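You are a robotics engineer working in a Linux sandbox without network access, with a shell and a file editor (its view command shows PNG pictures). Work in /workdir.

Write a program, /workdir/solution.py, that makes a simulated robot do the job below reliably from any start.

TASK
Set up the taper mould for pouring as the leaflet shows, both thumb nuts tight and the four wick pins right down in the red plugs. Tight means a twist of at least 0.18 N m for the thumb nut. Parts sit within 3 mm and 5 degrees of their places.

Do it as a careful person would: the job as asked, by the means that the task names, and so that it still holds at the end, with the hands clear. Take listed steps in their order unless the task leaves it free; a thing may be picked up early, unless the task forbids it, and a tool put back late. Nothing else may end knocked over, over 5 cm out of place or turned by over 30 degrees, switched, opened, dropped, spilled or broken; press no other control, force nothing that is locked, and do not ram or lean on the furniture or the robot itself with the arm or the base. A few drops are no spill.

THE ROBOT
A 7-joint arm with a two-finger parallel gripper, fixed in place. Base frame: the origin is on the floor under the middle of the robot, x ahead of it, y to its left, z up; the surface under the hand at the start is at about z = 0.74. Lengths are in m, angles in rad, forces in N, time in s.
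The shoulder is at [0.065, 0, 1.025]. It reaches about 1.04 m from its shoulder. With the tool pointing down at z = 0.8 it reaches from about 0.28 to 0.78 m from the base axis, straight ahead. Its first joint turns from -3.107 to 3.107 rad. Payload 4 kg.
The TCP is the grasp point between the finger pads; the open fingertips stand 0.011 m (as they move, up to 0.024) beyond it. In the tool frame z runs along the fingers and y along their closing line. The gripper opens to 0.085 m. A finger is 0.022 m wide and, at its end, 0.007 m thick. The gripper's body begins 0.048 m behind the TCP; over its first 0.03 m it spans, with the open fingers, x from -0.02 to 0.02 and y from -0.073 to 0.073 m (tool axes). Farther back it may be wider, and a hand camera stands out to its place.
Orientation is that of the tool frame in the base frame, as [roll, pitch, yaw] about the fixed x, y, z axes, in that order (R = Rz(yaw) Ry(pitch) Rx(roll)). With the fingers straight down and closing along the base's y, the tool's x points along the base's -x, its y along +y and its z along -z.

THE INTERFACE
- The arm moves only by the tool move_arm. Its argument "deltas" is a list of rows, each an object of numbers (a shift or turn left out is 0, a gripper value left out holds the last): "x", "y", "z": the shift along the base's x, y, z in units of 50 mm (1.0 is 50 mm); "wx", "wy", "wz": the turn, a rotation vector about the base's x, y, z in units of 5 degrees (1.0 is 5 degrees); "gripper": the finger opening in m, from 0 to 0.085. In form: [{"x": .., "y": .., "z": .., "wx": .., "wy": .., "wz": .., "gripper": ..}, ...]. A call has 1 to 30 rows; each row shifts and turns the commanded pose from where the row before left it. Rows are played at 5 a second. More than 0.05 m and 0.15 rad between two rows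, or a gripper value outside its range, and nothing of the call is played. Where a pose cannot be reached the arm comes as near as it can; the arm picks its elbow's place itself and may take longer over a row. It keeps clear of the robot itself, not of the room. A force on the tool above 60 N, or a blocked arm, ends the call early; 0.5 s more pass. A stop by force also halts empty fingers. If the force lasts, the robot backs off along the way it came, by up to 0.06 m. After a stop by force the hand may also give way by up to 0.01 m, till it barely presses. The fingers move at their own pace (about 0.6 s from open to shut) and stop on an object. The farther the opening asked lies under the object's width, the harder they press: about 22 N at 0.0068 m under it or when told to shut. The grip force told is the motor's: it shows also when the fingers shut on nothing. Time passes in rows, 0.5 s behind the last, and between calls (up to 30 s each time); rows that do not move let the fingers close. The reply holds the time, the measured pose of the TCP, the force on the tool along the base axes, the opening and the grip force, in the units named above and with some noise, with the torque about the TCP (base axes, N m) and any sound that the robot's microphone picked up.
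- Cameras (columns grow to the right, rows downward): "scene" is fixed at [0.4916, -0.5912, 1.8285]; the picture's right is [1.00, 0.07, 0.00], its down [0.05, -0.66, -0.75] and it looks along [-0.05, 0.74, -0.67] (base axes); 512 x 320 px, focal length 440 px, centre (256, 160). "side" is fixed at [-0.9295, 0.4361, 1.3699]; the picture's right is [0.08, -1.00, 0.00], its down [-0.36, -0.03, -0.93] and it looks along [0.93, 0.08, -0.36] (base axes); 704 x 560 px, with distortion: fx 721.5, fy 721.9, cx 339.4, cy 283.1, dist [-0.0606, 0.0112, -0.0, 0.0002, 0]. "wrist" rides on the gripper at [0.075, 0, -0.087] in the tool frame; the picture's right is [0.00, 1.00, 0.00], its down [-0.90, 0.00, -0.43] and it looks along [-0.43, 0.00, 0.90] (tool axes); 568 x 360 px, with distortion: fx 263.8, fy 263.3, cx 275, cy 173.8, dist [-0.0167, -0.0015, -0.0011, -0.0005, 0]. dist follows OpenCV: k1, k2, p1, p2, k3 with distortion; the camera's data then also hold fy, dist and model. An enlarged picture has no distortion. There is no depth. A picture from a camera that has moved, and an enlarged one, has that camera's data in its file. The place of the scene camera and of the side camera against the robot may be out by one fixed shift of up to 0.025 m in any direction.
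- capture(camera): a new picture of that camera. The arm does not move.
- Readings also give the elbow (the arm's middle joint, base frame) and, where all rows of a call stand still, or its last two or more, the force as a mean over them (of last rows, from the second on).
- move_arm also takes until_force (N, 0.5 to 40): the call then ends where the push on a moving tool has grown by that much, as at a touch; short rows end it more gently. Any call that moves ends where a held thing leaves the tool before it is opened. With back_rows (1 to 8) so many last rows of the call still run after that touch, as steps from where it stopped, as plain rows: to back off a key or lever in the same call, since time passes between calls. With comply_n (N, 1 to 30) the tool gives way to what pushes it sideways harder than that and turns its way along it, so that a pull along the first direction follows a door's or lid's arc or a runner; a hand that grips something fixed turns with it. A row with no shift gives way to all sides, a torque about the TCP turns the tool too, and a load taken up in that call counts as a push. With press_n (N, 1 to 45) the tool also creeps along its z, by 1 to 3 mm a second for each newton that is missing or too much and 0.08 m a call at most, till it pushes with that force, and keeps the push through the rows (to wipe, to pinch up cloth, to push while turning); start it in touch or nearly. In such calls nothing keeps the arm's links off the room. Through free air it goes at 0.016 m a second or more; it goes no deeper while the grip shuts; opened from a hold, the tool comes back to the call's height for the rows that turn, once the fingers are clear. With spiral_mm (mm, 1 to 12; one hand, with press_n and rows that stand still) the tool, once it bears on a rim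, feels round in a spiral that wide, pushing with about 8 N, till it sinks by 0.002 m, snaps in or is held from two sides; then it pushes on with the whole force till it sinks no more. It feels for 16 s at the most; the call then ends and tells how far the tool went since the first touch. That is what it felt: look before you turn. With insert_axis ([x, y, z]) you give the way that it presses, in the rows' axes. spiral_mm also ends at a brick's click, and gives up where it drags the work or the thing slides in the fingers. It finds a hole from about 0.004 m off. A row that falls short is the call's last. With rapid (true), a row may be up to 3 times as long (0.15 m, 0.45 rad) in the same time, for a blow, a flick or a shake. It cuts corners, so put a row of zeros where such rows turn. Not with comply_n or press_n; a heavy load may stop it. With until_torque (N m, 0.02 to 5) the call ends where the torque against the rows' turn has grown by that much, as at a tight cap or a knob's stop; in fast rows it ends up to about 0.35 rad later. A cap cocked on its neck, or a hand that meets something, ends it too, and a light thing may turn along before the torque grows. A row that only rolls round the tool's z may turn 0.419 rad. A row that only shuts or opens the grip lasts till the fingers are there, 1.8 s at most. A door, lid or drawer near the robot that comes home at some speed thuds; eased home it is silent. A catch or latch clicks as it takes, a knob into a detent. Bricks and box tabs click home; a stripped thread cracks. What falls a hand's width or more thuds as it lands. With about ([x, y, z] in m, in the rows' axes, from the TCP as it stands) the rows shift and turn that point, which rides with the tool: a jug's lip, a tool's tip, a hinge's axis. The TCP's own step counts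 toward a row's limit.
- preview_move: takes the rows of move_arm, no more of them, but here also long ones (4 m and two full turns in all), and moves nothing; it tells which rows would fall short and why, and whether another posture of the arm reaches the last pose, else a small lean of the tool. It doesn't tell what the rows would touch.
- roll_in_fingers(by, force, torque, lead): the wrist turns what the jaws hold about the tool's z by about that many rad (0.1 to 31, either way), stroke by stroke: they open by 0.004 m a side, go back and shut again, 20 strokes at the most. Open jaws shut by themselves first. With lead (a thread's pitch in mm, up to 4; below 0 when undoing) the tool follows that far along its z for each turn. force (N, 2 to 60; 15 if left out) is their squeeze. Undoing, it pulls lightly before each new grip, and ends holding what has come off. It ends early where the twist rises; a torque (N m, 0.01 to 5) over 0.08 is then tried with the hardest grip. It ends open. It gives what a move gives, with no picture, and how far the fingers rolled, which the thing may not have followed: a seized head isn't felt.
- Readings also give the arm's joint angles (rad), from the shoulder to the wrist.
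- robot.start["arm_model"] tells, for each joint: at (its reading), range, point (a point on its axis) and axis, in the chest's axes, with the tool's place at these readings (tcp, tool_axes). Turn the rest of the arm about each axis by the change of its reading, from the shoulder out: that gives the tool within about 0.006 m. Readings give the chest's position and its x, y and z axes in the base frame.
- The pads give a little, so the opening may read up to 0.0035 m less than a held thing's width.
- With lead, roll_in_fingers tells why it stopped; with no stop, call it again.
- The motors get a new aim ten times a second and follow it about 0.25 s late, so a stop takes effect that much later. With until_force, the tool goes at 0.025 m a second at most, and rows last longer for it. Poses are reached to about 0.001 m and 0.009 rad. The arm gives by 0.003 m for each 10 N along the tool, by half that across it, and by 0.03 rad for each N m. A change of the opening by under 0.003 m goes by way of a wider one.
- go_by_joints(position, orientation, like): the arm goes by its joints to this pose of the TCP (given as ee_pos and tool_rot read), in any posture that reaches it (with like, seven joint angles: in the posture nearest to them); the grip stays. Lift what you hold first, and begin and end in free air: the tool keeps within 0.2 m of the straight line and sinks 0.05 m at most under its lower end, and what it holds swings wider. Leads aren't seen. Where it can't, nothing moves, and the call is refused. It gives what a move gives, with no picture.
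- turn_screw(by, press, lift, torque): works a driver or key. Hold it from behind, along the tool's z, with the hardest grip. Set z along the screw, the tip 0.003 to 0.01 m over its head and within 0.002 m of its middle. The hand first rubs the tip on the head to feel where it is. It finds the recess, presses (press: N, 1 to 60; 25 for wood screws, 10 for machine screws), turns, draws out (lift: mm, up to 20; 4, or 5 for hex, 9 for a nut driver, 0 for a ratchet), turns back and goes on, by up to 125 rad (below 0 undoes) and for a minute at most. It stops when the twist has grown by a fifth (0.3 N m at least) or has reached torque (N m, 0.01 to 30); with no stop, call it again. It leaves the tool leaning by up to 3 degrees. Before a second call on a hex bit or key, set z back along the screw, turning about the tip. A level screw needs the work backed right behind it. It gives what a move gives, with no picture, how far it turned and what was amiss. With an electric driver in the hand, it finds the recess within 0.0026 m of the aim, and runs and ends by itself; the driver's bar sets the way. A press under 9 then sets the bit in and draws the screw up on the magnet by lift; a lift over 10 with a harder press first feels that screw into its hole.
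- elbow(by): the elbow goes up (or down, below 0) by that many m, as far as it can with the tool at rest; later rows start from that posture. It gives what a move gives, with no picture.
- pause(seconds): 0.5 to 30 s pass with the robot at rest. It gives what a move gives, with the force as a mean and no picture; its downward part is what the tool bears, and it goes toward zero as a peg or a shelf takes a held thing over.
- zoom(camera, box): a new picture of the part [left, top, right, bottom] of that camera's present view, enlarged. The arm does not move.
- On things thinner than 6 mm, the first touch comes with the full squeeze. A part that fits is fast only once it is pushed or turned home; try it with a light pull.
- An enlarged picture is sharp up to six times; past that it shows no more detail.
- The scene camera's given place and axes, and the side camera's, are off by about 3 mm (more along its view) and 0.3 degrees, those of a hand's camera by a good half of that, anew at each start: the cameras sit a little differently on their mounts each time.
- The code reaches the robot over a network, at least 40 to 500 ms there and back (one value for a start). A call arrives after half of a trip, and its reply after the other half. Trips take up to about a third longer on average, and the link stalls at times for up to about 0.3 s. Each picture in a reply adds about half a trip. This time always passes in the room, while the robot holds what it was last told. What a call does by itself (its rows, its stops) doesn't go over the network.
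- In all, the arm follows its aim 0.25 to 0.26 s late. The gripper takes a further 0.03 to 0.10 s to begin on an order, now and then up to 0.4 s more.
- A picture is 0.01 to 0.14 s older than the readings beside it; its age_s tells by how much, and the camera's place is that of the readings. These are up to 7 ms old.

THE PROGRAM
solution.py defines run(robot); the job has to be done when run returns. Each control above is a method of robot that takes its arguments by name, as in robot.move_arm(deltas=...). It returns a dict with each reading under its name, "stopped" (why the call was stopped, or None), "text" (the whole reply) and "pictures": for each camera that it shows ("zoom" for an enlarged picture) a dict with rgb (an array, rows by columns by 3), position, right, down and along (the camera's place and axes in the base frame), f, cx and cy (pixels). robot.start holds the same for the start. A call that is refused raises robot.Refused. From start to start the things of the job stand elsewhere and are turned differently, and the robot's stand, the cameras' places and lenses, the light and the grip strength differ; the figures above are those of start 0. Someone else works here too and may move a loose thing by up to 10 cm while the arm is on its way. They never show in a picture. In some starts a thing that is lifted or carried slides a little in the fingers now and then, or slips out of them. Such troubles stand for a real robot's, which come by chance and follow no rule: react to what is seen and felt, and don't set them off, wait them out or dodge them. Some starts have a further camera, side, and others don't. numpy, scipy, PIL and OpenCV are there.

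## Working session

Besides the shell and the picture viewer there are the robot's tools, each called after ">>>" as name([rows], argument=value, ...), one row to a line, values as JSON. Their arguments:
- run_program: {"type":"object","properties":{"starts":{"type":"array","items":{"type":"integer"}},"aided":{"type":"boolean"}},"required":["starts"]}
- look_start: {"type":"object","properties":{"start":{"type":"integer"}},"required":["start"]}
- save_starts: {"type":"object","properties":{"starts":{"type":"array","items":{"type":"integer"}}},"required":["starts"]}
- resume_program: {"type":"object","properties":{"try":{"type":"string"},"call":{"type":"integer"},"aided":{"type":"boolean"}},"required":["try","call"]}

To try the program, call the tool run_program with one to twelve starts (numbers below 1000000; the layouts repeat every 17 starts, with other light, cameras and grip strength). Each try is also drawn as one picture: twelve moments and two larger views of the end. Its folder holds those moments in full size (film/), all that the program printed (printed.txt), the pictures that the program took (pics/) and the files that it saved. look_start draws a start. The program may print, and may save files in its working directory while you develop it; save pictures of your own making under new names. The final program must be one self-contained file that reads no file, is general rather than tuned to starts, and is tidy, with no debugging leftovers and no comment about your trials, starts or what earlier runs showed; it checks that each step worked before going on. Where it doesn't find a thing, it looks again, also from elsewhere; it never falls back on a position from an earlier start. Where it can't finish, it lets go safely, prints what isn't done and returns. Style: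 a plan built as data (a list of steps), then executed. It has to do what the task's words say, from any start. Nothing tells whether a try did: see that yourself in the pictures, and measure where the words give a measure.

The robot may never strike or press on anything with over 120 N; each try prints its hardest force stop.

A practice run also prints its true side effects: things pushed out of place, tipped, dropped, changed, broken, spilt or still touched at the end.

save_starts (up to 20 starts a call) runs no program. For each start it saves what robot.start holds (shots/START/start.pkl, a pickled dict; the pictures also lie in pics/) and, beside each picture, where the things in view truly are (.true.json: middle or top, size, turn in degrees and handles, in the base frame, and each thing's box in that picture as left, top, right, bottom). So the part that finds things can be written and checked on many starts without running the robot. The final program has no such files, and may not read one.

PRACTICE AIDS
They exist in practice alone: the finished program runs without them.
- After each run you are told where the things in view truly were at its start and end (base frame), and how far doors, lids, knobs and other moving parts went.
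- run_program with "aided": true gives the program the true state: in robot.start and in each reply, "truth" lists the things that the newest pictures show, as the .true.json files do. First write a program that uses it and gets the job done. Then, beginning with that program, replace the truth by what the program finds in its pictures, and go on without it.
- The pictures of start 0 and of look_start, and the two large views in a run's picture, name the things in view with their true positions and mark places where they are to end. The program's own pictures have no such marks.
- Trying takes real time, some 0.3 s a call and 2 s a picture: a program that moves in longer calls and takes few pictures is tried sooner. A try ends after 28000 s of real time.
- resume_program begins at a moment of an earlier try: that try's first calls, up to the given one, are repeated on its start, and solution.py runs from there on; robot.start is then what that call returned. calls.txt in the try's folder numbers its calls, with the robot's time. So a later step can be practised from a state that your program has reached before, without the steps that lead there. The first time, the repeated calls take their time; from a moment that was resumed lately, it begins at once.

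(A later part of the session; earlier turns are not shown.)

```bash
cd /workdir && cat src/h_job.py
```

```text
# ---------------------------------------------------------------------------------------------------
# The job
# ---------------------------------------------------------------------------------------------------

BEARINGS = np.arange(-57, 118, 13.4) * DEG
SNUG, TIGHT = 0.06, 0.27


class Setback(Exception):
    """Something went wrong that another look and another go may mend."""


class Unfinished(Exception):
    """The job cannot be taken further."""


def beside(point):
    """The bearings of the stations round a point."""
    return np.clip(bearing(point), BEARINGS[2], BEARINGS[-3]) + np.arange(-2, 3) * 13 * DEG


class Job:
    def __init__(self, robot):
        self.arm = Arm(robot)
        self.scene = None
        self.held = None
        self.hold = None
        self.source = None

    # Moving about

    def load(self):
        """The solids of the hand and of what it holds, in the tool frame."""
        solids = hand(round(self.arm.width + 2 * MM, 3))
        if self.held is None:
            return solids
        low, high = self.held.corners.min(0), self.held.corners.max(0)
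        return solids + [Solid(False, (low + high) / 2, (high - low) / 2)]

    def overhead(self, tool):
        return raised(tool, skin(self.load(), 0.05), OVERHEAD)

    def untangle(self):
        """Goes high up, and takes a fresh posture there."""
        self.rise(0.08)
        self.arm.go(raised(self.arm.tool, [(0, 0, 0)], OVERHEAD + 0.2))
        self.arm.untangle()

    def check_grip(self):
        if self.held is not None and self.arm.width < SHUT:
            name, self.held = self.held.kind.name, None
            raise Setback(f"the {name} has left the fingers")

    def head_for(self, tool, opening=None):
        """Goes over everything toward a pose in free air; tells if it got there."""
        if self.held is None and self.arm.tangled():
            self.untangle()
        obstacles = self.scene.obstacles() if self.scene else COLUMN
        self.arm.follow(way(self.arm.tool, tool, self.load(), obstacles, 0.03 if self.held else 0.044), opening)
        self.arm.lift_elbow()
        self.check_grip()
        return self.arm.near(tool, 6 * MM)

    def travel(self, tool, opening=None):
        """Goes over everything to a pose in free air, if need be from a fresh posture."""
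        if not self.head_for(tool, opening):
            self.untangle()
            if not self.head_for(tool, opening):
                raise Setback("the arm did not get there")

    def lower(self, tool, step=0.02):
        """Goes straight to a pose, ready to stop at a touch."""
        ran = self.arm.go(tool, step, until_force=6)
        self.check_grip()
        if not self.arm.near(tool, (9 if ran else 5) * MM):
            raise Setback("the hand met something on its way down")

    def rise(self, height):
        """Goes straight up as far as the arm reaches, and gives up a part that does not come."""
        arm = self.arm
        lift = next((lift for lift in np.arange(height, 0, -5 * MM) if in_reach(shifted(arm.tool, lift * Z))), 0)
        arm.shift(lift * Z, 0.015, until_force=20)
        self.check_grip()
        if self.held is not None and arm.reply["wrist_force"][2] < -15:
            name, self.held = self.held.kind.name, None
            arm.grip(self.hold.width + 8 * MM)
            raise Setback(f"the {name} is stuck")

    # Looking

    def past_load(self, view):
        return view.behind([(self.arm.tool @ self.held.place, self.held.kind.solids)] if self.held else [])

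    def picture_of(self, points, margin):
        return self.past_load(self.arm.picture_of(points, margin))

    def survey(self, angles, radius=0.5, height=1.24):
        """Pictures of the bench from stations on an arc round the shoulder."""
        arm, views = self.arm, []
        here = bearing(arm.tool[:3, 3])
        for angle in angles if abs(here - angles[0]) < abs(here - angles[-1]) else angles[::-1]:
            self.travel(station(angle, radius, height), None if self.held else FULL_OPENING)
            views += [self.past_load(arm.picture(box)) for box in ((0.035, 0, 0.635, 0.6), (0.265, 0, 0.865, 0.6))]
        return views

    def views_from(self, tools, points):
        views = []
        for tool in tools:
            self.head_for(tool, None if self.held else FULL_OPENING)
            views.append(self.picture_of(points, 0.08))
        return views

    def views_of_mould(self):
        """Pictures of the mould from all sides, and from close above it."""
        base = self.scene.base
        tools = [facing(base.middle + 0.03 * Z, bearing(base.middle) + heading * DEG, pitch * DEG, 0.35)
                 for heading, pitch in ((60, 17), (134, -40), (226, 17), (300, -40))]
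        for side in (90, -90):
            rotation = base.place[:3, :3] @ pointing(side * DEG)
            tools.append(pose(base.middle - 0.04 * rotation[:, 0], rotation))
        obstacles, tools = self.scene.obstacles(), filter(joints, map(self.overhead, tools))
        tools = [tool for tool in tools if clearance(tool, self.load(), obstacles) > 0.015]
        return self.views_from(tools, base.corners)

    def find_base(self, rounds):
        """Surveys the bench till the base shows, or the head that sits over it; returns its pose and the views."""
        topped = self.scene is not None and HEAD_SEAT in self.scene.seated
        kind, floor = (HEAD, HEAD_SEAT.home) if topped else (BASE, 0)
        views = []
        for angles, radius in rounds:
            views += self.survey(angles, radius)
            for place, quality in Chart(views, *WORKSPACE).find(kind, 1, floors=[floor])[:1]:
                if quality > 0.5:
                    return level(place), views
        raise Unfinished("the base is not to be seen")

    def begin(self):
        """Finds the base, learns from it how the camera sits, and finds everything else."""
        arm = self.arm
        arm.shift(max(0, 1.14 - arm.tool[2, 3]) * Z)
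        place, views = self.find_base([(BEARINGS, 0.5), (BEARINGS + 7 * DEG, 0.42)])
        self.scene = scene = Scene(place, views)
        arm.mount, place, quality = calibrate(BASE, place, scene.screened(self.views_of_mould()))
        if quality < 0.7:
            self.scene, arm.mount = None, np.eye(4)
            raise Setback("the base is not as it was seen")
        for view in views:
            view.camera = view.camera @ arm.mount
        scene.move_base(place)
        chart = scene.chart(views, *WORKSPACE)
        scene.spots = chart.clearings()
        self.take_stock(chart, undisturbed=True)
        self.search()

    def take_stock(self, chart, undisturbed=False):
        """Finds what is missing on a chart. Whatever may have fallen, or shows badly, gets a closer look."""
        scene, floors = self.scene, (0,) if undisturbed else (0, 18, 135)
        scene.fixtures = chart.fixtures(scene.fixtures)
        for kind in filter(scene.missing, MOVABLE):
            wanted = scene.missing(kind)
            looks = wanted + 2
            for place, quality in chart.find(kind, wanted, scene.middles(kind), floors):
                if scene.missing(kind) and looks and quality > 0.15 and scene.likely(Thing(kind, place)):
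                    if undisturbed and quality > 0.65 and lean(place) < 10 * DEG:
                        scene.loose.append(Thing(kind, place))
                    else:
                        self.study(Thing(kind, place))
                        looks -= 1

    def study(self, thing):
        """Looks from several sides at what may be a part, and notes how it lies if it is one."""
        scene, kind = self.scene, thing.kind
        points = np.vstack([thing.corners + shift for shift in 0.025 * circle(4)])
        views = self.views_from(viewpoints(points.mean(0), scene.obstacles(), 4), points)
        if views:
            radius = 0.06 + np.ptp(kind.corners, axis=0).max() / 2
            chart = Chart(scene.screened(views, thing), thing.middle, radius, quorum=0.7 * len(views))
            place, quality = chart.examine(kind, thing.place, lambda place: scene.likely(Thing(kind, place)))
            if quality > 0.64:
                scene.add(Thing(kind, place))

    def search(self, point=None):
        """Looks for missing things: round a point first, then all over the bench, then from elsewhere."""
        scene = self.scene
        rounds = [(BEARINGS, 0.5, 1.24, WORKSPACE), (BEARINGS + 7 * DEG, 0.58, 1.2, WORKSPACE)]
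        if point is not None:
            rounds.insert(0, (beside(point), 0.5, 1.24, (point, 0.33)))
        for angles, radius, height, area in rounds:
            if any(map(scene.missing, MOVABLE)):
                views = self.survey(angles, radius, height)
                scene.confirm(views)
                self.take_stock(scene.chart(views, *area))

    def inspect(self):
        """Measures the base anew and checks the seats that show; tells if they are filled as they were."""
        scene = self.scene
        for _ in range(3):
            views = self.views_of_mould()
            clear = scene.screened(views, scene.base)
            place, quality = fit(BASE, scene.base.place, clear, leeway(5, 0.01, 0.01, 2), 8 * MM)
            if quality > 0.55:
                break
            scene.move_base(self.find_base([(beside(scene.base.middle), 0.5), (BEARINGS, 0.45)])[0])
        else:
            raise Unfinished("the base cannot be measured")
        scene.move_base(place)
        before = set(scene.seated)
        for seat in reversed(SEATS):
            if not scene.covered(seat) and (seat in before or self.held is None and scene.missing(seat.kind)):
                scene.check_seat(seat, views)
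        return set(scene.seated) == before

    def check_mould(self):
        """Checks with one picture that the mould is where it was; if that does not show, inspects it."""
        scene = self.scene
        top = scene.seated.get(HEAD_SEAT, scene.base)
        views = scene.screened([self.picture_of(top.corners, 0.15)], top)
        place, quality = fit(top.kind, top.place, views, leeway(3, 0.01, 0.01, 1), 5 * MM)
        if quality < 0.5 or norm(carry(place, top.kind.corners) - top.corners, axis=1).max() > 2 * MM:
            self.look_over()

    def look_in_hand(self):
        """Measures how the held part sits in the fingers, wherever it has slid to; tells if that was seen."""
        arm, held = self.arm, self.held
        views = [arm.picture_of(carry(arm.tool, held.corners), 0.3).seen_from(arm.tool)]
        spread = np.array([3 * MM, 0.5 * MM, 3 * MM, 1 * DEG, 4 * DEG, 1 * DEG])
        guesses = [shifted(turned(held.place, angle * DEG * Y, 0.015 * Z), np.array([x, 0, z]) * MM)
                   for angle in both(8, 16, 26) for z in (0, 6, 12) for x in both(6)]
        place, quality = best_fit(held.kind, guesses, views, spread, 4 * MM, 0.6)
        if quality > 0.45:
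            held.place = place
        return quality > 0.45

    def check_seat(self, seat, home=False):
        """Makes sure with a picture that a part sits in its seat and, if asked, that it is right down."""
        scene, kind = self.scene, seat.kind
        corners = carry(scene.place_of(seat, seat.foot), skin(kind.solids[:1], 0.05))
        if not scene.check_seat(seat, [self.picture_of(corners, 0.5 if kind.round else 0.05)]):
            raise Setback(f"the {kind.name} does not sit as it should")
        if home and scene.seated[seat].place[2, 3] > BENCH + (seat.home + 2.5) * MM:
            raise Setback(f"the {kind.name} is not right down")

    # Handling

    def sight(self, thing, views, reach):
        """Adds a picture of a part to the views, and locates the part on them."""
        kind = thing.kind
        margin = 0.4 if kind in (PLUG, TUBE, NUT) else 0.1
        views += self.scene.screened([self.arm.picture_of(thing.corners, margin)], thing)
        thing.place = locate(thing, views, reach)
        _, quality = fit(kind, thing.place, views[-1:], leeway(1.5, 1, 1, 1), 2 * MM)
        if quality < 0.45 * min(1, 2 * visible(kind, thing.place, views[-1])):
            raise Setback(f"the {kind.name} is not as it was seen")

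    def take(self, thing, move):
        """Checks from overhead that a part is still there, grips it and lifts it. A grip that fails is shunned."""
        scene = self.scene
        thing.place = move.pick.tool @ inverse(move.hold.tool)
        above = self.overhead(shifted(move.pick.tool, 0.04 * Z))
        lookouts = viewpoints(thing.middle, scene.obstacles(thing), 1) if lean(above) < 160 * DEG else []
        self.head_for((lookouts or [above])[0], move.pick.opening)
        if not scene.confirm([self.arm.picture((0.15, 0, 0.85, 0.7))]):
            raise Setback("something has been moved")
        scene.loose.remove(thing)
        try:
            self.grip(thing, move, above)
        except Setback:
            scene.shunned.append(carry(move.pick.tool, [(0.09, 0, -0.1)]))
            raise
        shift = scene.from_under(thing, self.arm.tool)
        if shift.any():
            self.rise(0.012)
            self.arm.shift(shift, 5 * MM, until_force=8)
        self.rise(0.05)

    def grip(self, thing, move, above):
        """Locates a part from overhead and from close by, and shuts the fingers on it."""
        arm, hold, views = self.arm, move.hold, []
        self.sight(thing, views, 6 * MM)
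        if not arm.near(above, 6 * MM):
            self.travel(above)
        self.lower(lifted(thing.place @ hold.tool, hand_corners(hold.width), thing.corners[:, 2].max() + 0.025))
        self.sight(thing, views, 3 * MM)
        tool = lifted(thing.place @ hold.tool, hand_corners(hold.width), FLOOR)
        self.lower(tool, 0.01)
        arm.settle(tool, 0.8 * MM)
        if hold.width < 5 * MM:  # a shank squeezes out from between the very tips
            arm.shift(-4 * MM * Z, 2 * MM, until_force=3)
        arm.grip(0)
        if not max(SHUT, hold.width - 5 * MM) < arm.width < hold.width + 2.5 * MM:
            arm.grip(move.pick.opening)
            raise Setback(f"the fingers did not close on the {thing.kind.name}")
        self.held, self.hold, self.source = Thing(thing.kind, inverse(arm.tool) @ thing.place), hold, thing.place

    def let_go(self):
        """Opens the fingers and draws the hand back; returns the part where it was left."""
        thing = Thing(self.held.kind, self.arm.tool @ self.held.place)
        self.arm.grip(self.hold.width + 8 * MM)
        self.held = None
        self.rise(0.045)
        return thing

    def set_down(self, place):
        """Lowers the held part on a clearing till it bears, and lets it go."""
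        self.travel(self.overhead(place @ inverse(self.held.place)))
        if self.held.kind is not PIN:
            self.look_in_hand()
        tool = place @ inverse(self.held.place)
        self.travel(self.overhead(tool))
        self.arm.go(shifted(tool, -5 * MM * Z), 0.01, until_force=5)
        self.check_grip()
        self.scene.loose.append(self.let_go())

    def put_away(self):
        """Sets the held part down on a clearing, or else where it was taken from."""
        kind, obstacles = self.held.kind, self.scene.obstacles()
        here, hold = Thing(kind, self.arm.tool @ self.held.place), self.hold._replace(tool=inverse(self.held.place))
        places = (place for rest in ([LYING, LEANING] if kind is PIN else [UPRIGHT, LYING])
                  for place in self.scene.clearings(here, rest))
        drops = (stance(kind, place, hold, obstacles).tool for place in places)
        self.set_down(next((tool @ self.held.place for tool in drops if tool is not None), self.source))

    def stage(self, thing):
        """Moves a part to a clearing where it is handier; tells if it could."""
        move = self.scene.staging(thing)
        if move:
            self.take(thing, move)
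            self.set_down(move.drop.tool @ inverse(move.hold.tool))
        return bool(move)

    def drag(self, thing):
        """Slides a part that cannot be gripped a little way with the shut fingertips; tells if it could."""
        arm, scene, obstacles = self.arm, self.scene, self.scene.obstacles(thing)
        options = [(k > 0, slide, point) for slide in scene.ways_out(thing)[:14]
                   for k, point in enumerate(contacts(thing, slide))]
        for on_top, slide, point in sorted(options, key=lambda option: option[0]):
            tool = fingertips_on(point, thing, obstacles, slide)
            if tool is not None:
                break
        else:
            return False
        self.travel(self.overhead(tool), 0)
        scene.loose.remove(thing)
        arm.go(shifted(tool, -5 * MM * on_top * Z), 0.01, until_force=3)
        arm.stroke(slide, on_top)
        self.rise(0.04)
        self.study(Thing(thing.kind, shifted(thing.place, slide * 0.8)))
        self.search(thing.middle)
        return True

    def rearrange(self, things):
        """Moves one of some parts to a clearing, or else a neighbour that hems it in, or else slides it free."""
        scene = self.scene
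        if not any(map(self.stage, itertools.chain(things, scene.hemming(things)))) and not any(map(self.drag, things)):
            if not scene.shunned:
                raise Unfinished(f"the {things[0].kind.name} cannot be gripped")
            scene.shunned.clear()

    def fetch(self, seat):
        """Clears a seat, and takes up the part that is handiest for it."""
        scene, kind = self.scene, seat.kind
        for _ in range(8):
            goal = Thing(kind, scene.place_of(seat, seat.foot))
            parts = [thing for thing in scene.loose if thing.kind is kind]
            if not parts:
                raise Unfinished(f"no further {kind.name} is to be seen")
            strays = scene.strays(goal)
            moves = {part: scene.transfer(part.place, seat, scene.obstacles(part)) for part in parts}
            thing = min(parts, key=lambda part: moves[part].cost - 100 * (part in strays))
            if moves[thing].hold and all(stray is thing for stray in strays):
                return self.take(thing, moves[thing])
            self.rearrange(strays or parts)
        raise Unfinished(f"no {kind.name} can be made ready")

    def seating(self, seat):
        """The tool pose that has the held part in a seat, were it held as planned."""
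        place, obstacles = self.scene.place_of(seat, seat.foot), self.scene.obstacles()
        tool = stance(seat.kind, place, self.hold, obstacles, seat.depth + 0.01).tool
        if tool is None:
            raise Setback(f"the {seat.kind.name} cannot be brought to its seat")
        return tool

    def approach(self, seat):
        """Brings the held part near its seat and checks on the mould; returns the place that the part is to take."""
        above = from_polar(*polar(self.seating(seat))[:4], 0, 0)
        aside = 0 if seat.kind.round else 0.1 * self.scene.base.place[:3, 1]  # a bar would hide the mould
        self.travel(self.overhead(min(shifted(above, aside), shifted(above, -aside),
                                      key=lambda tool: abs(polar(tool)[1] - 0.4))))
        self.check_mould()
        return self.seating(seat) @ inverse(self.hold.tool)

    def tool_for(self, place):
        """The tool pose that has the held part at a place, as it now sits in the fingers."""
        tool = place @ inverse(self.held.place)
        if not joints(tool) or clearance(tool, hand(self.hold.width + 8 * MM), self.scene.obstacles()) < -1 * MM:
            raise Setback(f"the {self.held.kind.name} sits badly in the fingers")
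        return tool

    def height_over(self, place):
        self.check_grip()
        return (self.arm.tool @ self.held.place)[2, 3] - place[2, 3]

    def set_in(self, seat, place):
        """Lowers the held part into its seat by feel; tells if it got there."""
        arm, clear = self.arm, seat.depth + 6 * MM
        if not self.look_in_hand():
            raise Setback(f"the {seat.kind.name} is not to be seen in the fingers")
        self.travel(self.overhead(self.tool_for(place)))
        self.lower(shifted(self.tool_for(place), clear * Z))
        for _ in range(3):
            if not self.look_in_hand():
                break
            tool = self.tool_for(place)
            arm.settle(tool, 0.6 * MM, self.held.corners)
            bears = not arm.go(shifted(tool, -7 * MM * Z), 2.5 * MM, until_force=5)
            if self.height_over(place) > 2.5 * MM:
                arm.feel_in()
            if self.height_over(place) < 2.5 * MM and bears:
                return True
            arm.shift((clear - self.height_over(place)) * Z, 0.01, until_force=20)
        return False

    def aim_pin(self, seat, place):
        """Measures the held pin's tip against the plain top of the guide; returns its place under the hole, or None."""
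        arm, held, guide = self.arm, self.held, self.scene.seated[GUIDE_SEAT]
        hole, plain = np.array([(seat.x, 0, 8), (math.copysign(46, seat.x), 0, 8)]) * MM
        backdrop = carry(guide.place, plain)
        for _ in range(4):
            sight = place[:3, :3] @ carry(inverse(held.place), LENS[:3, 3])
            self.lower(pose(backdrop + sight / sight[2] * 0.013, place[:3, :3]) @ inverse(held.place))
            view = arm.picture_of(backdrop + 0.04 * circle(8), 0.1)
            before, seen = held.place, up_to_tip(held.place, view.seen_from(arm.tool))
            if seen is None:
                break
            held.place = seen
            if norm(seen[:3, 3] - before[:3, 3]) < 1.5 * MM:
                views = self.scene.screened([self.past_load(view)], guide)
                top, quality = fit(GUIDE, guide.place, views, leeway(1.5, 0.01, 0.01, 0.2), 2.5 * MM)
                return shifted(place, (carry(top if quality > 0.5 else guide.place, hole) - place[:3, 3]) * (X + Y))
        return None

    def thread(self, seat, place):
        """Lowers the held pin through its hole in the guide and far down its tube; tells if it got there."""
        arm, held = self.arm, self.held
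        self.travel(self.overhead(shifted(self.tool_for(place), seat.depth * Z)))
        for _ in range(3):
            place = self.aim_pin(seat, place)
            if place is None:
                break
            tool = self.tool_for(place)
            self.lower(shifted(tool, (seat.depth + 8 * MM) * Z), 0.01)
            arm.settle(tool, 0.6 * MM, held.corners)
            arm.go(tool, 3 * MM, until_force=5)
            left = self.height_over(place)
            if left < 0.03:
                return True
            # A pin that meets the guide early has slid out of the fingers by that much.
            held.place = shifted(held.place, -max(0, left - seat.depth - 1 * MM) * held.place[:3, 2])
            arm.shift((seat.depth + 0.018 - self.height_over(place)) * Z, 0.01, until_force=20)
        return False

    # The steps

    def place(self, seat):
        """Fetches a part and sets it in its seat."""
        if seat in self.scene.seated:
            return
        self.fetch(seat)
        put_in = self.thread if seat.kind is PIN else self.set_in
        if not any(put_in(seat, self.approach(seat)) for _ in range(2)):
            raise Setback(f"the {seat.kind.name} does not go in")
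        self.let_go()
        self.check_seat(seat)
        self.scene.shunned.clear()

    def hover(self, seat, aim):
        """Goes over a seated part to work on it; returns the pose that `aim` finds for it among the obstacles."""
        def go_over():
            part = self.scene.seated[seat]
            tool = aim(part, self.scene.obstacles(part))
            if tool is None:
                raise Unfinished(f"there is no room to work on the {seat.kind.name}")
            self.travel(self.overhead(shifted(tool, 0.03 * Z)), 0.04)
            return tool

        go_over()
        self.check_mould()
        return go_over()

    def screw(self, seat, turns, twist=None):
        """Turns a nut down by so many turns, or within them till it takes a twist."""
        arm = self.arm
        tool = self.hover(seat, lambda nut, around: stance(NUT, nut.place, KNURL, around, 0.02, True).tool)
        self.lower(tool, 0.01)
        arm.settle(tool, 0.5 * MM)
        taken = arm.roll(turns, twist or SNUG)
        self.rise(0.045)
        self.check_seat(seat, home=bool(twist))
        if twist and not taken:
            raise Setback("the nut did not take the twist")

    def press(self, seat):
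        """Pushes a pin right down with the shut fingertips."""
        arm, top = self.arm, PIN.corners[:, 2].max() * Z
        tool = self.hover(seat, lambda pin, around: fingertips_on(carry(pin.place, top), pin, around))
        arm.grip(0)
        self.lower(shifted(tool, 0.01 * Z))
        arm.settle(tool, 0.8 * MM)
        bears = not arm.go(shifted(tool, -0.02 * Z), 2 * MM, until_force=14)
        proud = arm.tool[2, 3] - tool[2, 3] + self.scene.seated[seat].place[2, 3] - BENCH - seat.home * MM
        self.rise(0.045)
        arm.grip(0.04)
        self.check_seat(seat)
        if not bears or proud > 2.5 * MM:
            raise Setback("the pin is not right down")

    def look_over(self, _=None):
        if not self.inspect():
            raise Setback("the mould has been disturbed")

    def recover(self):
        """Gets the hand free and empty, and takes stock."""
        point = self.arm.tool[:3, 3]
        self.rise(0.05)
        if self.held is not None:
            self.put_away()
        self.inspect()
        self.search(point)

    def leave(self):
        """Sets down what is held and takes the open hand up and away."""
        self.rise(0.05)
        if self.held is not None:
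            self.put_away()
        self.travel(station(bearing(self.arm.tool[:3, 3]), 0.45, 1.24), FULL_OPENING)


Step = namedtuple("Step", "words action seat details", defaults=((),))
PLAN = [
    *(Step(f"plug {k} in its socket", Job.place, seat) for k, seat in enumerate(PLUGS, 1)),
    *(Step(f"tube {k} on its plug", Job.place, seat) for k, seat in enumerate(TUBES, 1)),
    Step("pouring head on the tubes", Job.place, HEAD_SEAT),
    Step("pin guide on the head", Job.place, GUIDE_SEAT),
    # One nut tightened alone would tip the head over the outer tube, so both come down before either pulls.
    Step("thumb nut 1 on its stud", Job.place, NUTS[0]),
    Step("thumb nut 1 run down", Job.screw, NUTS[0], (5,)),
    Step("thumb nut 2 on its stud", Job.place, NUTS[1]),
    Step("thumb nut 2 snug", Job.screw, NUTS[1], (8, SNUG)),
    Step("thumb nut 1 snug", Job.screw, NUTS[0], (3, SNUG)),
    Step("thumb nut 2 tight", Job.screw, NUTS[1], (3, TIGHT)),
    Step("thumb nut 1 tight", Job.screw, NUTS[0], (3, TIGHT)),
    Step("thumb nut 2 still tight", Job.screw, NUTS[1], (3, TIGHT)),
    *(Step(f"wick pin {k} {words}", action, seat) for k, seat in enumerate(PINS, 1)
      for words, action in (("through the guide", Job.place), ("right down in its plug", Job.press))),
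    Step("the whole mould looked over", Job.look_over, HEAD_SEAT),
]


def work(job, done):
    """Takes the steps in their order. After a setback, those whose part has left its seat are taken again."""
    setbacks, upset = 0, False
    while len(done) < len(PLAN):
        step = next(step for step in PLAN if step not in done)
        try:
            if job.scene is None:
                job.begin()
            elif upset:
                job.recover()
                done -= {each for each in done if each.seat not in job.scene.seated}
            else:
                step.action(job, step.seat, *step.details)
                done.add(step)
            upset = False
        except (Setback, job.arm.robot.Refused) as setback:
            print(f"{step.words}: {setback}")
            setbacks, upset = setbacks + 1, True
            if setbacks > 18:
                raise Unfinished("too much has gone wrong") from setback


def run(robot):
    job, done = Job(robot), set()
    try:
        work(job, done)
    except Unfinished as reason:
        print(f"Stopping: {reason}")
    try:
        job.leave()
    except (Setback, Unfinished, robot.Refused) as reason:
        print(f"While leaving: {reason}")
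    for step in PLAN:
        if step not in done:
            print(f"Not done: {step.words}")
```

```bash
cd /workdir && cat src/g_scene.py
```

```text
# ---------------------------------------------------------------------------------------------------
# What is known of the bench
# ---------------------------------------------------------------------------------------------------


class Seat(namedtuple("Seat", "kind x entry foot home")):
    """Where a part goes along the base, in mm, and how high its foot stands: when it first meets what
    holds it, when it is let go, and when it is home."""

    @property
    def depth(self):
        return (self.entry - self.foot) * MM


PLUGS = [Seat(PLUG, x, 18, 12, 12) for x in SOCKETS]
TUBES = [Seat(TUBE, x, 36, 26, 26) for x in SOCKETS]
HEAD_SEAT, GUIDE_SEAT = Seat(HEAD, 0, 154, 110, 110), Seat(GUIDE, 0, 154, 134, 134)
NUTS = [Seat(NUT, x, 154, 147.5, 142) for x in STUDS]
PINS = [Seat(PIN, x, 142, 33, 26.5) for x in SOCKETS]
SEATS = [*PLUGS, *TUBES, HEAD_SEAT, GUIDE_SEAT, *NUTS, *PINS]

MOVABLE = (HEAD, GUIDE, PLUG, NUT, TUBE, PIN)
UPRIGHT, LEANING, LYING, INVERTED = (turn(degrees * DEG * Y) for degrees in (0, 62, 90, 180))
WORKSPACE = ((0.35, 0.2), 0.75)
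LEAFLET_SCREEN = [block(218, (-6, 315), (-2, 14))]
WALL = skin([block(900, (200, 200), (0, 600))], 0.025)
COLUMN = skin([drum(90, (740, 1100), 40)], 0.02)


@dataclass(eq=False)
class Thing:
    kind: Kind
    place: np.ndarray

    @property
    def middle(self):
        return carry(self.place, self.kind.middle)

    @property
    def corners(self):
        return carry(self.place, self.kind.corners)

    @property
    def skin(self):
        return carry(self.place, self.kind.skin)

    def gap(self, other):
        return distance(self.kind.solids, carry(inverse(self.place), other.skin)).min()


def level(place):
    return pose((*place[:2, 3], BENCH), turn(math.atan2(place[1, 0], place[0, 0]) * Z))


def locate(thing, views, reach):
    """Fits a thing anew, taking it as level, and as on the bench or in its rack, where it nearly is."""
    kind = thing.kind
    place, _ = fit(kind, thing.place, views, leeway(4, 2, 1.5, 3), reach)
    standing = max(abs(place[2, 2]), abs(thing.place[2, 2])) > math.cos(4 * DEG)
    if standing:
        place = turned(place, swing(place[:3, 2], np.sign(place[2, 2]) * Z), carry(place, kind.middle))
    gap = carry(place, kind.skin)[:, 2].min() - BENCH - (standing and kind is PIN) * RACK_FLOOR * MM
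    grounded = gap < 3.5 * MM
    spread = leeway(2, 0.01 if grounded else 1, 0.02 if standing else 0.3, 1)
    return fit(kind, shifted(place, -gap * grounded * Z), views, spread, 1.5 * MM)[0]


class Scene:
    """The base, the parts that sit in it, the parts that lie loose, and what else is in the way."""

    def __init__(self, base, views):
        self.base = Thing(BASE, base)
        self.seated, self.loose = {}, []
        self.outline = Chart(views, *WORKSPACE).bench_under(self.base.middle)
        leaflets = Chart(views, *WORKSPACE, self.outline).find(LEAFLET, 1)
        self.leaflet = next((place for place, quality in leaflets if quality > 0.55), None)
        self.fixtures, self.spots, self.shunned = np.zeros((0, 3)), [], []

    def chart(self, views, centre, radius):
        tall = [part for part in self.seated.values() if part.kind in (TUBE, HEAD)]
        mould = [(part.place, part.kind.outlines[0].solids) for part in tall]
        return Chart([view.behind(mould) for view in self.screened(views)], centre, radius, self.outline)

    def place_of(self, seat, foot):
        return self.base.place @ pose(np.array([seat.x, 0, foot]) * MM)

    def move_base(self, place):
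        if place[:3, 0] @ self.base.place[:3, 0] < 0:
            place = place @ pose(rotation=turn(math.pi * Z))
        change = level(place) @ inverse(self.base.place)
        for thing in [self.base, *self.seated.values()]:
            thing.place = change @ thing.place

    def things(self, *but):
        return [thing for thing in (self.base, *self.seated.values(), *self.loose) if thing not in but]

    def middles(self, kind):
        return [thing.middle for thing in self.things() if thing.kind is kind]

    def missing(self, kind):
        return kind.count - len(self.middles(kind))

    def obstacles(self, *but):
        """Points on everything that the hand must keep off. On its way to a thing, these bar grips that failed."""
        points = [COLUMN, self.fixtures, *(self.shunned if but else []), *(thing.skin for thing in self.things(*but))]
        if self.leaflet is not None:
            points += [carry(self.leaflet, LEAFLET.skin), carry(level(self.leaflet), WALL)]
        return np.vstack(points)

    def screened(self, views, thing=None):
        """The views with the leaflet, and whatever may hide a thing, marked as in the way."""
        if self.leaflet is not None:
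            views = [view.behind([(self.leaflet, LEAFLET_SCREEN)]) for view in views]
        if thing is None:
            return views
        reach = norm(thing.corners - thing.middle, axis=1).max() + 0.04
        return [view.behind([(other.place, other.kind.solids) for other in self.things(thing)
                             if off_line(other.skin, thing.middle, view.eye) < reach]) for view in views]

    def likely(self, thing):
        """Whether a further part could lie so: borne by something, and not inside anything."""
        others = [*self.things(), *([Thing(LEAFLET, self.leaflet)] if self.leaflet is not None else [])]
        gaps = [min(thing.gap(other), other.gap(thing)) for other in others]
        borne = -8 * MM < thing.corners[:, 2].min() - BENCH < 0.045 or min(gaps[:len(self.things())]) < 8 * MM
        hollow = thing.kind is PIN or abs(thing.place[2, 2]) > 0.98
        return borne and (hollow or min(gaps) > -7 * MM) and apart(thing.kind, thing.place, self.middles(thing.kind))

    def confirm(self, views):
        """Drops the loose things that are not where the views should show them; tells if all were."""
        count = len(self.loose)
        for thing in list(self.loose):
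            mine = self.screened(views, thing)
            if max(visible(thing.kind, thing.place, view) for view in mine) > 0.6:
                if fit(thing.kind, thing.place, mine, leeway(3, 2, 2, 2), 4 * MM)[1] < 0.35:
                    self.loose.remove(thing)
        return len(self.loose) == count

    def covered(self, seat):
        """Whether a part that comes later sits over a seat."""
        return any(abs(later.x - seat.x) * MM < max(later.kind.half_length, seat.kind.half_length)
                   for later in SEATS[SEATS.index(seat) + 1:] if later in self.seated)

    def seat_part(self, seat, place):
        """Notes a part at a place as sitting in a seat, if it does; tells if it does."""
        local = inverse(self.base.place) @ place
        foot = carry(local, seat.kind.middle)[2] - seat.kind.middle[2]
        part = Thing(seat.kind, self.place_of(seat, np.clip(foot / MM, seat.home, seat.foot)))
        upright = lean(place) < 4 * DEG or seat.kind.reversible and lean(place) > 176 * DEG
        offset = carry(place, seat.kind.middle) - part.middle
        if upright and norm(offset[:2]) < 3 * MM and -5 * MM < offset[2] < 3 * MM:
            self.seated[seat] = part
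        return seat in self.seated

    def check_seat(self, seat, views):
        """Notes, and tells, whether the views show a part sitting in a seat."""
        self.seated.pop(seat, None)
        places = [self.place_of(seat, foot) for foot in np.arange(seat.home, seat.foot + 2, 4)]
        views = self.screened(views, Thing(seat.kind, places[0]))
        place, quality = best_fit(seat.kind, places, views, leeway(1.5, 3, 2, 0.5), 3 * MM, 0.85)
        return quality > 0.5 and self.seat_part(seat, place)

    def add(self, thing):
        """Notes a part that was found, in a seat or loose."""
        if not any(self.seat_part(seat, thing.place) for seat in SEATS
                   if seat.kind is thing.kind and seat not in self.seated):
            self.loose.append(thing)

    def strays(self, goal):
        """The loose parts that lie on the base, or where a part is to go."""
        def over_base(thing):
            points = carry(inverse(self.base.place), thing.skin) * (X + Y) + BASE.middle
            return distance(BASE.solids[:1], points).min() < -4 * MM

        return [thing for thing in self.loose if over_base(thing) or goal.gap(thing) < 0.012]

    def room(self, obstacles, points):
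        """How far points are, seen from above, from obstacles and from the edge of the bench; 80 mm at most."""
        rim = self.outline[:, 0]
        marks = np.vstack([obstacles[:, :2], *(spaced(a, b, 4 * MM) for a, b in zip(rim, np.roll(rim, 1, 0)))])
        nearest = cKDTree(np.unique(np.round(marks / (2 * MM)), axis=0) * 2 * MM)
        return np.minimum(nearest.query(points[..., :2], distance_upper_bound=0.08)[0], 0.08)

    def clearings(self, thing, rotation):
        """Poses on free parts of the bench for a part that rests in an orientation, the roomiest first."""
        corners = thing.kind.skin @ rotation.T
        rest = pose(-(corners.min(0) + corners.max(0)) / 2 * (X + Y) - corners[:, 2].min() * Z, rotation)
        headings = [0] if thing.kind.round and abs(rest[2, 2]) > 0.98 else np.arange(0, 360, 15) * DEG
        places = [pose(spot, turn((heading + bearing(spot)) * Z)) @ rest
                  for spot in self.spots if 0.3 < norm((spot - SHOULDER)[:2]) < 0.66 for heading in headings]
        corners = np.array([carry(place, thing.kind.corners) for place in places])
        room = self.room(self.obstacles(thing), corners).min(1)
        ranked = [k for k in np.argsort(0.05 * norm(corners.mean(1) - thing.middle, axis=1) - room) if room[k] > 0.013]
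        spread = np.unique(np.geomspace(1, len(ranked) + 1, 40)[:-1].astype(int) - 1)
        return [places[ranked[k]] for k in spread if ranked]

    def transfer(self, place, seat, obstacles):
        """The best way to take a part from a place straight into a seat."""
        ends = [self.place_of(seat, seat.foot)]
        return next(transfers(seat.kind, place, ends, seating_holds(seat.kind), obstacles, seat.depth + 0.01))

    def handy(self, kind, place, obstacles):
        """Whether a part at a place could be gripped for seating, or else be turned a quarter toward upright."""
        if kind is PIN:
            return bool(self.transfer(place, next(seat for seat in PINS if seat not in self.seated), obstacles).hold)
        rest = LYING if lean(place) > 135 * DEG else UPRIGHT
        foot = (*carry(place, kind.middle)[:2], BENCH - (kind.skin @ rest.T)[:, 2].min())
        headings = math.atan2(-place[0, 1], place[1, 1]) + np.arange(0, 360, 45 if rest is LYING else 360) * DEG
        ends = [pose(foot, turn(heading * Z) @ rest) for heading in headings]
        options = seating_holds(kind) if lean(place) < 10 * DEG else HOLDS[kind]
        return any(move.hold for move in transfers(kind, place, ends, options, obstacles))

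    def staging(self, thing, *but):
        """A way to take a part to a clearing where it is handier, upright if that can be done; or None."""
        kind, obstacles = thing.kind, self.obstacles(thing, *but)
        tipped = sum(lean(thing.place) > angle * DEG for angle in (25, 135))
        for rest in [LYING] if kind is PIN else [UPRIGHT, LYING, INVERTED][:1 + tipped]:
            places = self.clearings(thing, rest)
            for place, move in zip(places, transfers(kind, thing.place, places, HOLDS[kind], obstacles)):
                if move.hold and self.handy(kind, place, obstacles):
                    return move
        return None

    def hemming(self, things):
        """The loose neighbours that keep one of some parts from being moved; first those that do so alone."""
        for thing in things:
            near = [other for other in self.loose if other not in things and other.gap(thing) < 0.06]
            if near and self.staging(thing, *near):
                yield from sorted(near, key=lambda other: (not self.staging(thing, other), other.gap(thing)))

    def ways_out(self, thing):
        """Free slides for a part, those first that give it most room within reach. A bar on its side is laid flat."""
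        if not thing.kind.round and abs(thing.place[2, 1]) > 0.8:
            return [-0.04 * unit(thing.place[:3, 2] * (X + Y))]
        obstacles = self.obstacles(thing)
        obstacles = obstacles[obstacles[:, 2] > thing.skin[:, 2].min() + 2 * MM]

        def least_gap(slide):
            return min(clearance(shifted(thing.place, step), thing.kind.solids, obstacles, 1 * MM)
                       for step in spaced(0 * Z, slide, 8 * MM))

        slides = np.vstack([0.035 * circle(16), 0.07 * circle(16)])
        ends = thing.middle + slides
        gains = self.room(obstacles, ends) - np.maximum(0, norm((ends - SHOULDER)[:, :2], axis=1) - 0.62)
        return [slides[k] for k in np.argsort(-gains)
                if within(self.outline, ends[k]) > 0.02 and least_gap(slides[k]) > least_gap(0 * Z) - 3 * MM]

    def from_under(self, thing, tool):
        """The shift that brings a part out from under the head, to the side that the tool is on."""
        local = carry(inverse(self.base.place), thing.skin)
        side = np.sign(carry(inverse(self.base.place), tool[:3, 3] - 0.1 * tool[:3, 2])[1])
        under = (np.abs(local[:, :2]) < HEAD.solids[0].half[:2] + 4 * MM).all(1) & (local[:, 2] < 0.1)
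        if HEAD_SEAT not in self.seated or not under.any():
            return 0 * Z
        return side * (HEAD.width / 2 + 0.012 - (side * local[:, 1]).min()) * self.base.place[:3, 1]
```

```bash
cd /workdir && cat src/f_planner.py && cat src/b_parts.py
```

```text
# ---------------------------------------------------------------------------------------------------
# Choosing grips and ways
# ---------------------------------------------------------------------------------------------------

Hold = namedtuple("Hold", "tool width cost square")
Stance = namedtuple("Stance", "cost tool opening")
NO_STANCE = Stance(math.inf, None, None)
FLOOR, OVERHEAD = BENCH + 1.8 * MM, BENCH + 0.175


def holds(kind, face, xs, zs, angles, width=None, site=np.eye(4), lever=1.0):
    """Ways to hold a part, as tool poses in its frame.

    The fingers close along the site's y on a `face` (half its length and its span of heights) and come
    down at one of the angles, with their tips at one of xs and zs. An off-centre grip costs 1 per `lever`,
    and a shallow one much more, as a part squeezes out from between the very tips.
    """
    width = width or kind.width
    half, low, high = face
    core = np.array([(x, 0, z) for x in np.arange(-half, half + 1, 2) for z in np.arange(low + 0.5, high)]) * MM
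    result = []
    for angle, x, z in itertools.product(angles, xs, zs):
        rotation = pointing(0, angle * DEG)
        tip = pose((x * MM, 0, z * MM), rotation)
        local = carry(inverse(tip), core)
        inside = np.minimum(-local[:, 2], 11 * MM - np.abs(local[:, 0])) * (local[:, 2] > -30 * MM)
        touched, bite = core[inside > 0.5 * MM, 2], min(1, inside.max() / min(5.5 * MM, width / 2))
        tool = site @ shifted(tip, -fingertip(width) * rotation[:, 2])
        if bite > 0.4 and min(distance(hand(width + 8 * MM), carry(inverse(tool), kind.skin)).min(),
                              distance(kind.solids, carry(tool, hand_corners(width + 8 * MM))).min()) > 0.8 * MM:
            contact = min(1, np.ptp(touched) / (min(high - low - 1, 20) * MM))
            offset = norm((site @ tip)[:2, 3])
            cost = 2 * (1 - contact) + 6 * (1 - bite) + offset / lever
            result.append(Hold(tool, width, cost, angle == 0 and offset < 1 * MM))
    return result


STEEP, SQUARE_ON, OVER = both(15, 30, 45, 60), both(75, 90)[1:], both(120, 135, 150)[1:] + [180]
HOLDS = {
    PLUG: holds(PLUG, (0, 0, 14), both(5), (4.5, 6, 7.7, 9.2, 10.5), STEEP + SQUARE_ON + OVER, lever=0.02),
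    TUBE: holds(TUBE, (0, 0, 90), both(3, 6), (66, 74), STEEP, lever=0.02)
    + holds(TUBE, (0, 0, 90), both(3, 6), (45, 62, 78), SQUARE_ON, lever=0.02),
    HEAD: holds(HEAD, (130, 0, 24), both(15, 30), (5, 9, 13), both(15, 30, 45) + OVER, lever=0.015)
    + holds(HEAD, (20, 9, 24), both(5), (11, 13.5, 15.5, 17.5), both(15, 30, 40), 36 * MM,
            pose((0.114, 0, 0), turn(90 * DEG * Z)), lever=0.03),
    GUIDE: holds(GUIDE, (130, 0, 8), both(20, 40, 60, 80), (1.6, 2.6, 3.6), both(10, 20), lever=0.05),
    NUT: holds(NUT, (0, 4, 14), both(5), (3.5, 5.5, 7.5, 10.5), STEEP + SQUARE_ON + OVER, lever=0.02),
    PIN: holds(PIN, (0, 115, 130), both(1.5, 3.5, 4.2), (113, 116, 119, 122), STEEP + SQUARE_ON + OVER, lever=0.02)
    + [hold._replace(cost=hold.cost + 3)
       for hold in holds(PIN, (0, 5, 115), both(1, 3), (30, 50, 70, 90), both(60, 75, 90, 105, 120)[1:], 3 * MM)],
}
SPINS = np.array([pose(rotation=turn(degrees * DEG * Z)) for degrees in range(0, 360, 15)])
KNURL, = holds(NUT, (0, 4, 14), [0], [5.5], [0])


def twins(kind, place):
    """The poses that leave a thing as it is. An upright pin is held along or across what it stands in."""
    places, count = [place], 4 if kind is PIN and lean(place) < DEG else 24 if kind.round else 2
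    if kind.reversible:
        places.append(place @ pose(2 * kind.middle, turn(math.pi * X)))
    if kind.round:
        places = [each @ pose(rotation=turn(math.atan2(each[2, 1], each[2, 0]) * Z)) for each in places]
    return np.vstack([each @ SPINS[::len(SPINS) // count] for each in places])


def strain(downward):
    """The cost of a tilted tool, from the downward part of its direction."""
    tilt = np.arccos(np.clip(downward, -1, 1))
    return np.where(tilt < 63 * DEG, (tilt / (25 * DEG)) ** 2 + tilt, np.inf)


def lowest(tool, opening):
    return carry(tool, hand_corners(opening))[:, 2].min()


def clearance(frame, solids, points, most=0.025):
    """How near some points come to solids in a frame, if they come nearer than `most`."""
    local = carry(inverse(frame), points)
    return distance(solids, local[distance([bounds(solids)], local) < most]).min(initial=most)


def open_above(tool, opening, obstacles):
    return all(clearance(shifted(tool, rise * Z), hand(opening), obstacles, 2 * MM) > 0 for rise in (0.03, 0.06, 0.09))


def stance(kind, place, hold, obstacles, rise=0.04, picking=False):
    """The best tool pose and opening for a hold on a part at a place, from where it must lift by `rise`.

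    The fingers open wider to pick a part up; to put it down they may touch the bench just before it does.
    """
    margins, floor = ((9 * MM, 4.5 * MM), FLOOR) if picking else ((4 * MM,), FLOOR - 4 * MM)
    best, tools = NO_STANCE, twins(kind, place) @ hold.tool
    costs = strain(-tools[:, 2, 2]) + np.where(np.abs(tools[:, 2, 1]) < 0.52, 3 * np.abs(tools[:, 2, 1]), np.inf)
    for tool, cost in zip(tools, costs):
        if cost >= best.cost or lowest(tool, hold.width) < floor:
            continue
        angles = joints(tool)
        cost += 0.04 * angles[6] ** 2 if angles else math.inf
        if cost >= best.cost or not joints(shifted(tool, rise * Z)):
            continue
        lens, middle = carry(shifted(tool, 0.03 * Z), LENS[:3, 3]), tool[:3, 3] + 0.02 * tool[:3, 2]
        for margin in margins:
            opening = hold.width + 2 * margin
            room = clearance(tool, hand(opening), obstacles, 0.012)
            total = cost + 3 * (1 - room / 0.012) ** 2 + 100 * (margins[0] - margin)
            clear = room > 1.5 * MM and lowest(tool, opening) > floor - 1 * MM
            if clear and total < best.cost and open_above(tool, opening, obstacles):
                total += 0.5 * (off_line(obstacles, middle, lens, 0.2) < 0.012)
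                best = min(best, Stance(total, tool, opening), key=lambda each: each.cost)
    return best


Transfer = namedtuple("Transfer", "cost hold pick drop")
NO_TRANSFER = Transfer(math.inf, None, None, None)


def transfers(kind, start, ends, options, obstacles, rise=0.04):
    """For each of some ends, the best of some holds for taking a part there, to be lowered by `rise`."""
    directions = np.array([hold.tool[:3, 2] for hold in options])

    def least_strain(place):
        return strain(np.max([-directions @ twin[2, :3] for twin in twins(kind, place)], axis=0))

    def around(place):
        return obstacles[norm(obstacles - carry(place, kind.middle), axis=1) < 0.4]

    here, picks = around(start), {}
    floors = least_strain(start) + [hold.cost for hold in options]
    for end in ends:
        there, least, best = around(end), floors + least_strain(end), NO_TRANSFER
        for k in np.argsort(least, kind="stable"):
            if least[k] >= best.cost:
                break
            if k not in picks:
                picks[k] = stance(kind, start, options[k], here, picking=True)
            if options[k].cost + picks[k].cost < best.cost:
                drop = stance(kind, end, options[k], there, rise)
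                move = Transfer(options[k].cost + picks[k].cost + drop.cost, options[k], picks[k], drop)
                best = min(best, move, key=lambda each: each.cost)
        yield best


def seating_holds(kind):
    """The holds that a part may be set in with: square ones, or for a pin those on its knob that show its tip."""
    if kind is PIN:
        return [hold for hold in HOLDS[kind]
                if hold.width == kind.width and -0.01 < inverse(hold.tool)[0, 3] < 0.09 and hold.tool[2, 2] < -0.6]
    return [hold for hold in HOLDS[kind] if hold.square or kind is GUIDE]


def fingertips_on(point, thing, obstacles, slide=0 * Z):
    """The handiest pose with the shut fingertips on a point at a thing, from which they can slide some way; or None."""
    near = obstacles[norm(obstacles[:, :2] - point[:2], axis=1) < 0.4]
    for pitch in np.array([0, 15, -15, 30, -30, 45, 60]) * DEG:
        tools = []
        for heading in np.arange(0, 360, 15) * DEG:
            rotation = pointing(heading, pitch)
            corners = hand_corners(0) @ rotation.T
            tools.append(pose(point - corners[corners[:, 2] < corners[:, 2].min() + 1 * MM].mean(0), rotation))
        for tool in sorted(filter(joints, tools), key=lambda tool: abs(joints(tool)[6])):
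            stops = [shifted(tool, share * slide) for share in (0, 1, 0.5)]
            if (all(joints(shifted(stop, 0.04 * Z)) and clearance(stop, hand(0), near, 3 * MM) > 2 * MM
                    and open_above(stop, 0, near) for stop in stops)
                    and clearance(tool, hand(0), thing.skin) > -3 * MM):
                return tool
    return None


def contacts(thing, slide):
    """Where the fingertips can take a part along a slide: one point low behind it, then some on its top."""
    ahead, kind, body = unit(slide), thing.kind, thing.skin - thing.middle
    lane = body[np.abs(body @ np.cross(Z, ahead)) < 0.011]
    points = [((lane @ ahead).min() - 0.013) * ahead + (lane[:, 2].min() + 3 * MM) * Z]
    along = -thing.place[:3, 2] if kind.round else thing.place[:3, 0]
    for aside in np.vstack([0 * Z, kind.width / 3 * circle(4), np.outer(both(0.035, 0.07)[1:], along)]) * (X + Y):
        top = body[norm((body - aside)[:, :2], axis=1) < 8 * MM, 2]
        if len(top):
            points.append(aside + top.max() * Z)
    return thing.middle + points


def facing(target, heading, pitch, away):
    """The tool pose from which the camera has a target in the clear part of its picture."""
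    rotation = pointing(heading, pitch)
    return pose(target - away * rotation @ turn(-12 * DEG * Y) @ Z - rotation @ LENS[:3, 3], rotation)


def station(angle, radius, height):
    """A tool pose for looking down on a slice of the bench."""
    return facing(from_polar(angle, radius, height, 0, 0, 0)[:3, 3], angle + 90 * DEG, -12 * DEG, 0)


def viewpoints(target, obstacles, count):
    """Tool poses in free air that show a target from above and from as different sides as can be reached."""
    tools = [facing(target, heading * DEG, pitch * DEG, away)
             for heading in range(0, 360, 30) for pitch in (-26, -10, 12, 32, 48) for away in (0.34, 0.44)]
    tools = [tool for tool in filter(joints, tools)
             if lowest(tool, 0) > OVERHEAD and clearance(tool, hand(FULL_OPENING), obstacles) > 0.024]
    if not tools:
        return []
    sights = np.array([carry(tool, LENS[:3, 3]) - target for tool in tools])
    costs = norm(sights, axis=1) + 0.02 * np.abs([joints(tool)[6] for tool in tools])
    costs += [off_line(obstacles, target, target + sight, 0.1) < 0.012 for sight in sights]
    chosen = [np.argmax(unit(sights)[:, 2] - costs)]
    while len(chosen) < min(count, len(tools)):
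        spacing = np.min([norm(unit(sights) - unit(sights[k]), axis=1) for k in chosen], axis=0)
        chosen.append(np.argmax(spacing - costs))
    return sorted((tools[k] for k in set(chosen)), key=lambda tool: polar(tool)[3])


def lifted(tool, corners, height):
    """The pose lifted till some corners on the tool are above a height."""
    return shifted(tool, max(0, height - carry(tool, corners)[:, 2].min()) * Z)


def raised(tool, corners, height):
    """The pose lifted above a height, and drawn in till it is in reach."""
    tool = lifted(tool, corners, height)
    for _ in range(60):
        if in_reach(tool):
            break
        tool = shifted(tool, -0.005 * unit((tool[:3, 3] - SHOULDER) * (X + Y)))
    return tool


def way(start, end, solids, obstacles, step):
    """Poses that lead up from one pose, across over everything, and down to another."""
    corners, tall = skin(solids, 0.05), obstacles[obstacles[:, 2] > OVERHEAD - 0.01]
    best = (-math.inf, None)
    for height, radius, tilt in itertools.product(np.arange(OVERHEAD, 1.05, 0.03), (math.inf, 0.45), (1, 0)):
        stops = [raised(tool, corners, height) for tool in (start, end)]
        stops[1:1] = [from_polar(angle, min(out, radius), up, spin, tilt * x, tilt * y)
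                      for angle, out, up, spin, x, y in map(polar, stops)]
        across = [raised(tool, corners, height) for a, b in zip(stops, stops[1:]) for tool in sweep(a, b, step)]
        room = min(clearance(tool, solids, tall) for tool in across)
        ease = room - min(0.015, 2 * MM * sum(joints(tool) is None for tool in across))
        if ease > best[0] + 1 * MM:
            best = (ease, line(start, stops[0], step) + across + line(stops[-1], end, step))
        if ease > 0.02:
            break
    return best[1]


# ---------------------------------------------------------------------------------------------------
# The parts (sizes in mm; each has its origin under its middle and z up as it sits in the mould)
# ---------------------------------------------------------------------------------------------------

BENCH = 0.739
SOCKETS = (-23, 23, -69, 69)
STUDS = (-115, 115)
PITCH = 1 * MM

# A tone weighs the logarithms of red, green and blue so that one material stands out from its
# surroundings. "any" takes whatever change of colour there is.
TONES = {
    "red": (1.4, -1.4, 0), "unred": (-1.4, 1.4, 0), "green": (-1, 1, 0), "brown": (1, -1, 0),
    "blue": (-0.7, 0, 0.7), "gold": (-0.3, 1.7, -1.4), "pale": (-0.3, 0, 1.3), "dull": (0.3, 0, -1.3),
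    "dark": (-0.8, 0, 0), "shaded": (-0.4, -0.5, -0.4), "any": (0, 0, 0),
}

Outline = namedtuple("Outline", "solids tone weight", defaults=(1.0,))
Loop = namedtuple("Loop", "points along tone facing weight mirror", defaults=(1, 1.0, False))


def ring(radius, z, tone, x=0, **more):
    """A round edge on a face that looks up (or down); the tone is higher inside.

    A face that is a `mirror` has its tone only while it shows the ceiling.
    """
    rim = circle(min(48, max(14, round(4 * radius))))
    return Loop((rim * radius + x * X + z * Z) * MM, np.cross(Z, rim), tone, **more)


def border(half_x, half_y, z, tone):
    """A rectangular edge on a face that looks up; the tone is higher inside."""
    corners = np.array([(sx * half_x, sy * half_y, z) for sx, sy in ((1, 1), (-1, 1), (-1, -1), (1, -1))]) * MM
    sides = [spaced(a, b, 4 * MM)[1:-1] for a, b in zip(corners, np.roll(corners, -1, 0))]
    return Loop(np.vstack(sides), np.vstack([np.tile(unit(s[1] - s[0]), (len(s), 1)) for s in sides]), tone)


@dataclass(eq=False)
class Kind:
    """A sort of thing: its shape, and the edges that it shows."""
    name: str
    count: int
    solids: list
    outlines: list
    loops: list = ()
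    reversible: bool = False

    def __post_init__(self):
        self.round = self.solids[0].round
        self.corners = skin(self.solids, 25 * MM)
        self.step = np.clip(np.ptp(self.corners, axis=0).max() / 40, 2 * MM, 12 * MM)
        self.skin = skin(self.solids, max(5 * MM, self.step))
        self.middle = self.solids[0].centre
        self.half_length, self.width = self.solids[0].half[:2] * (1, 2)


def base_kind():
    slab = block(134.9, 40, (2.2, 17.9))
    return Kind("base", 1, [slab] + [drum(3, (17, 154), x) for x in STUDS], [Outline([slab], "blue")],
                [ring(15.1, 16.2, "shaded", x, weight=0.3) for x in SOCKETS])


def plug_kind():
    solids = [drum(14.4, (0.5, 14)), drum(9.5, (14, 20.5)), drum(8.4, (20.5, 23.8))]
    return Kind("plug", 4, solids, [Outline(solids, "red")], [ring(7.27, 23.8, "shaded", weight=0.4)])


def tube_kind():
    wall = [drum(12.8, (0, 90))]
    rims = [ring(radius, z, tone, facing=facing, mirror=True) for radius, tone in ((12.74, "pale"), (9.74, "dull"))
            for z, facing in ((0, -1), (90, 1))]
    return Kind("tube", 4, wall, [Outline(wall, "any", 0.25)], rims, reversible=True)


def head_kind():
    solids = [block(132, 24, (0, 8))] + [block(*spans, (0, 24)) for side in (-1, 1) for spans in
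                                         ((132, (21 * side, 24 * side)), ((96 * side, 132 * side), 24))]
    loops = [border(95.7, 20.9, 24, "shaded")] + [ring(3.4, 24, "shaded", x) for x in STUDS]
    loops += [ring(9.08, 7.5, "brown", x, weight=0.5) for x in SOCKETS]
    loops += [ring(14, 0, "shaded", x, facing=-1, weight=0.5) for x in SOCKETS]
    return Kind("head", 1, solids, [Outline([block(132, 23.93, (0, 24))], "green")], loops)


def guide_kind():
    bar = [block(132, 10, (0, 8))]
    return Kind("guide", 1, bar, [Outline(bar, "pale")],
                [ring(1.7, 5.6, "dull", x) for x in SOCKETS] + [ring(3.4, 6.4, "dull", x) for x in STUDS])


def nut_kind():
    solids = [drum(13, (3.7, 14.2)), drum(7, (0, 3.7))]
    return Kind("nut", 2, solids, [Outline(solids, "gold")],
                [ring(3.35, 14.2, "shaded"), ring(3.35, 0, "shaded", facing=-1)])


def pin_kind():
    knob, shank = [drum(6.25, (115.3, 129.7)), drum(5.3, (129, 130.7))], [drum(1.45, (3, 115.3)), drum(0.7, (0, 3))]
    return Kind("pin", 4, knob + shank, [Outline(knob, "dark"), Outline(shank, "any", 0.08)])


def leaflet_kind():
    board = [block(210, (0, 310), (-2, 0))]
    return Kind("leaflet", 1, board, [Outline(board, "pale")])


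BASE, PLUG, TUBE, HEAD = base_kind(), plug_kind(), tube_kind(), head_kind()
GUIDE, NUT, PIN, LEAFLET = guide_kind(), nut_kind(), pin_kind(), leaflet_kind()
```

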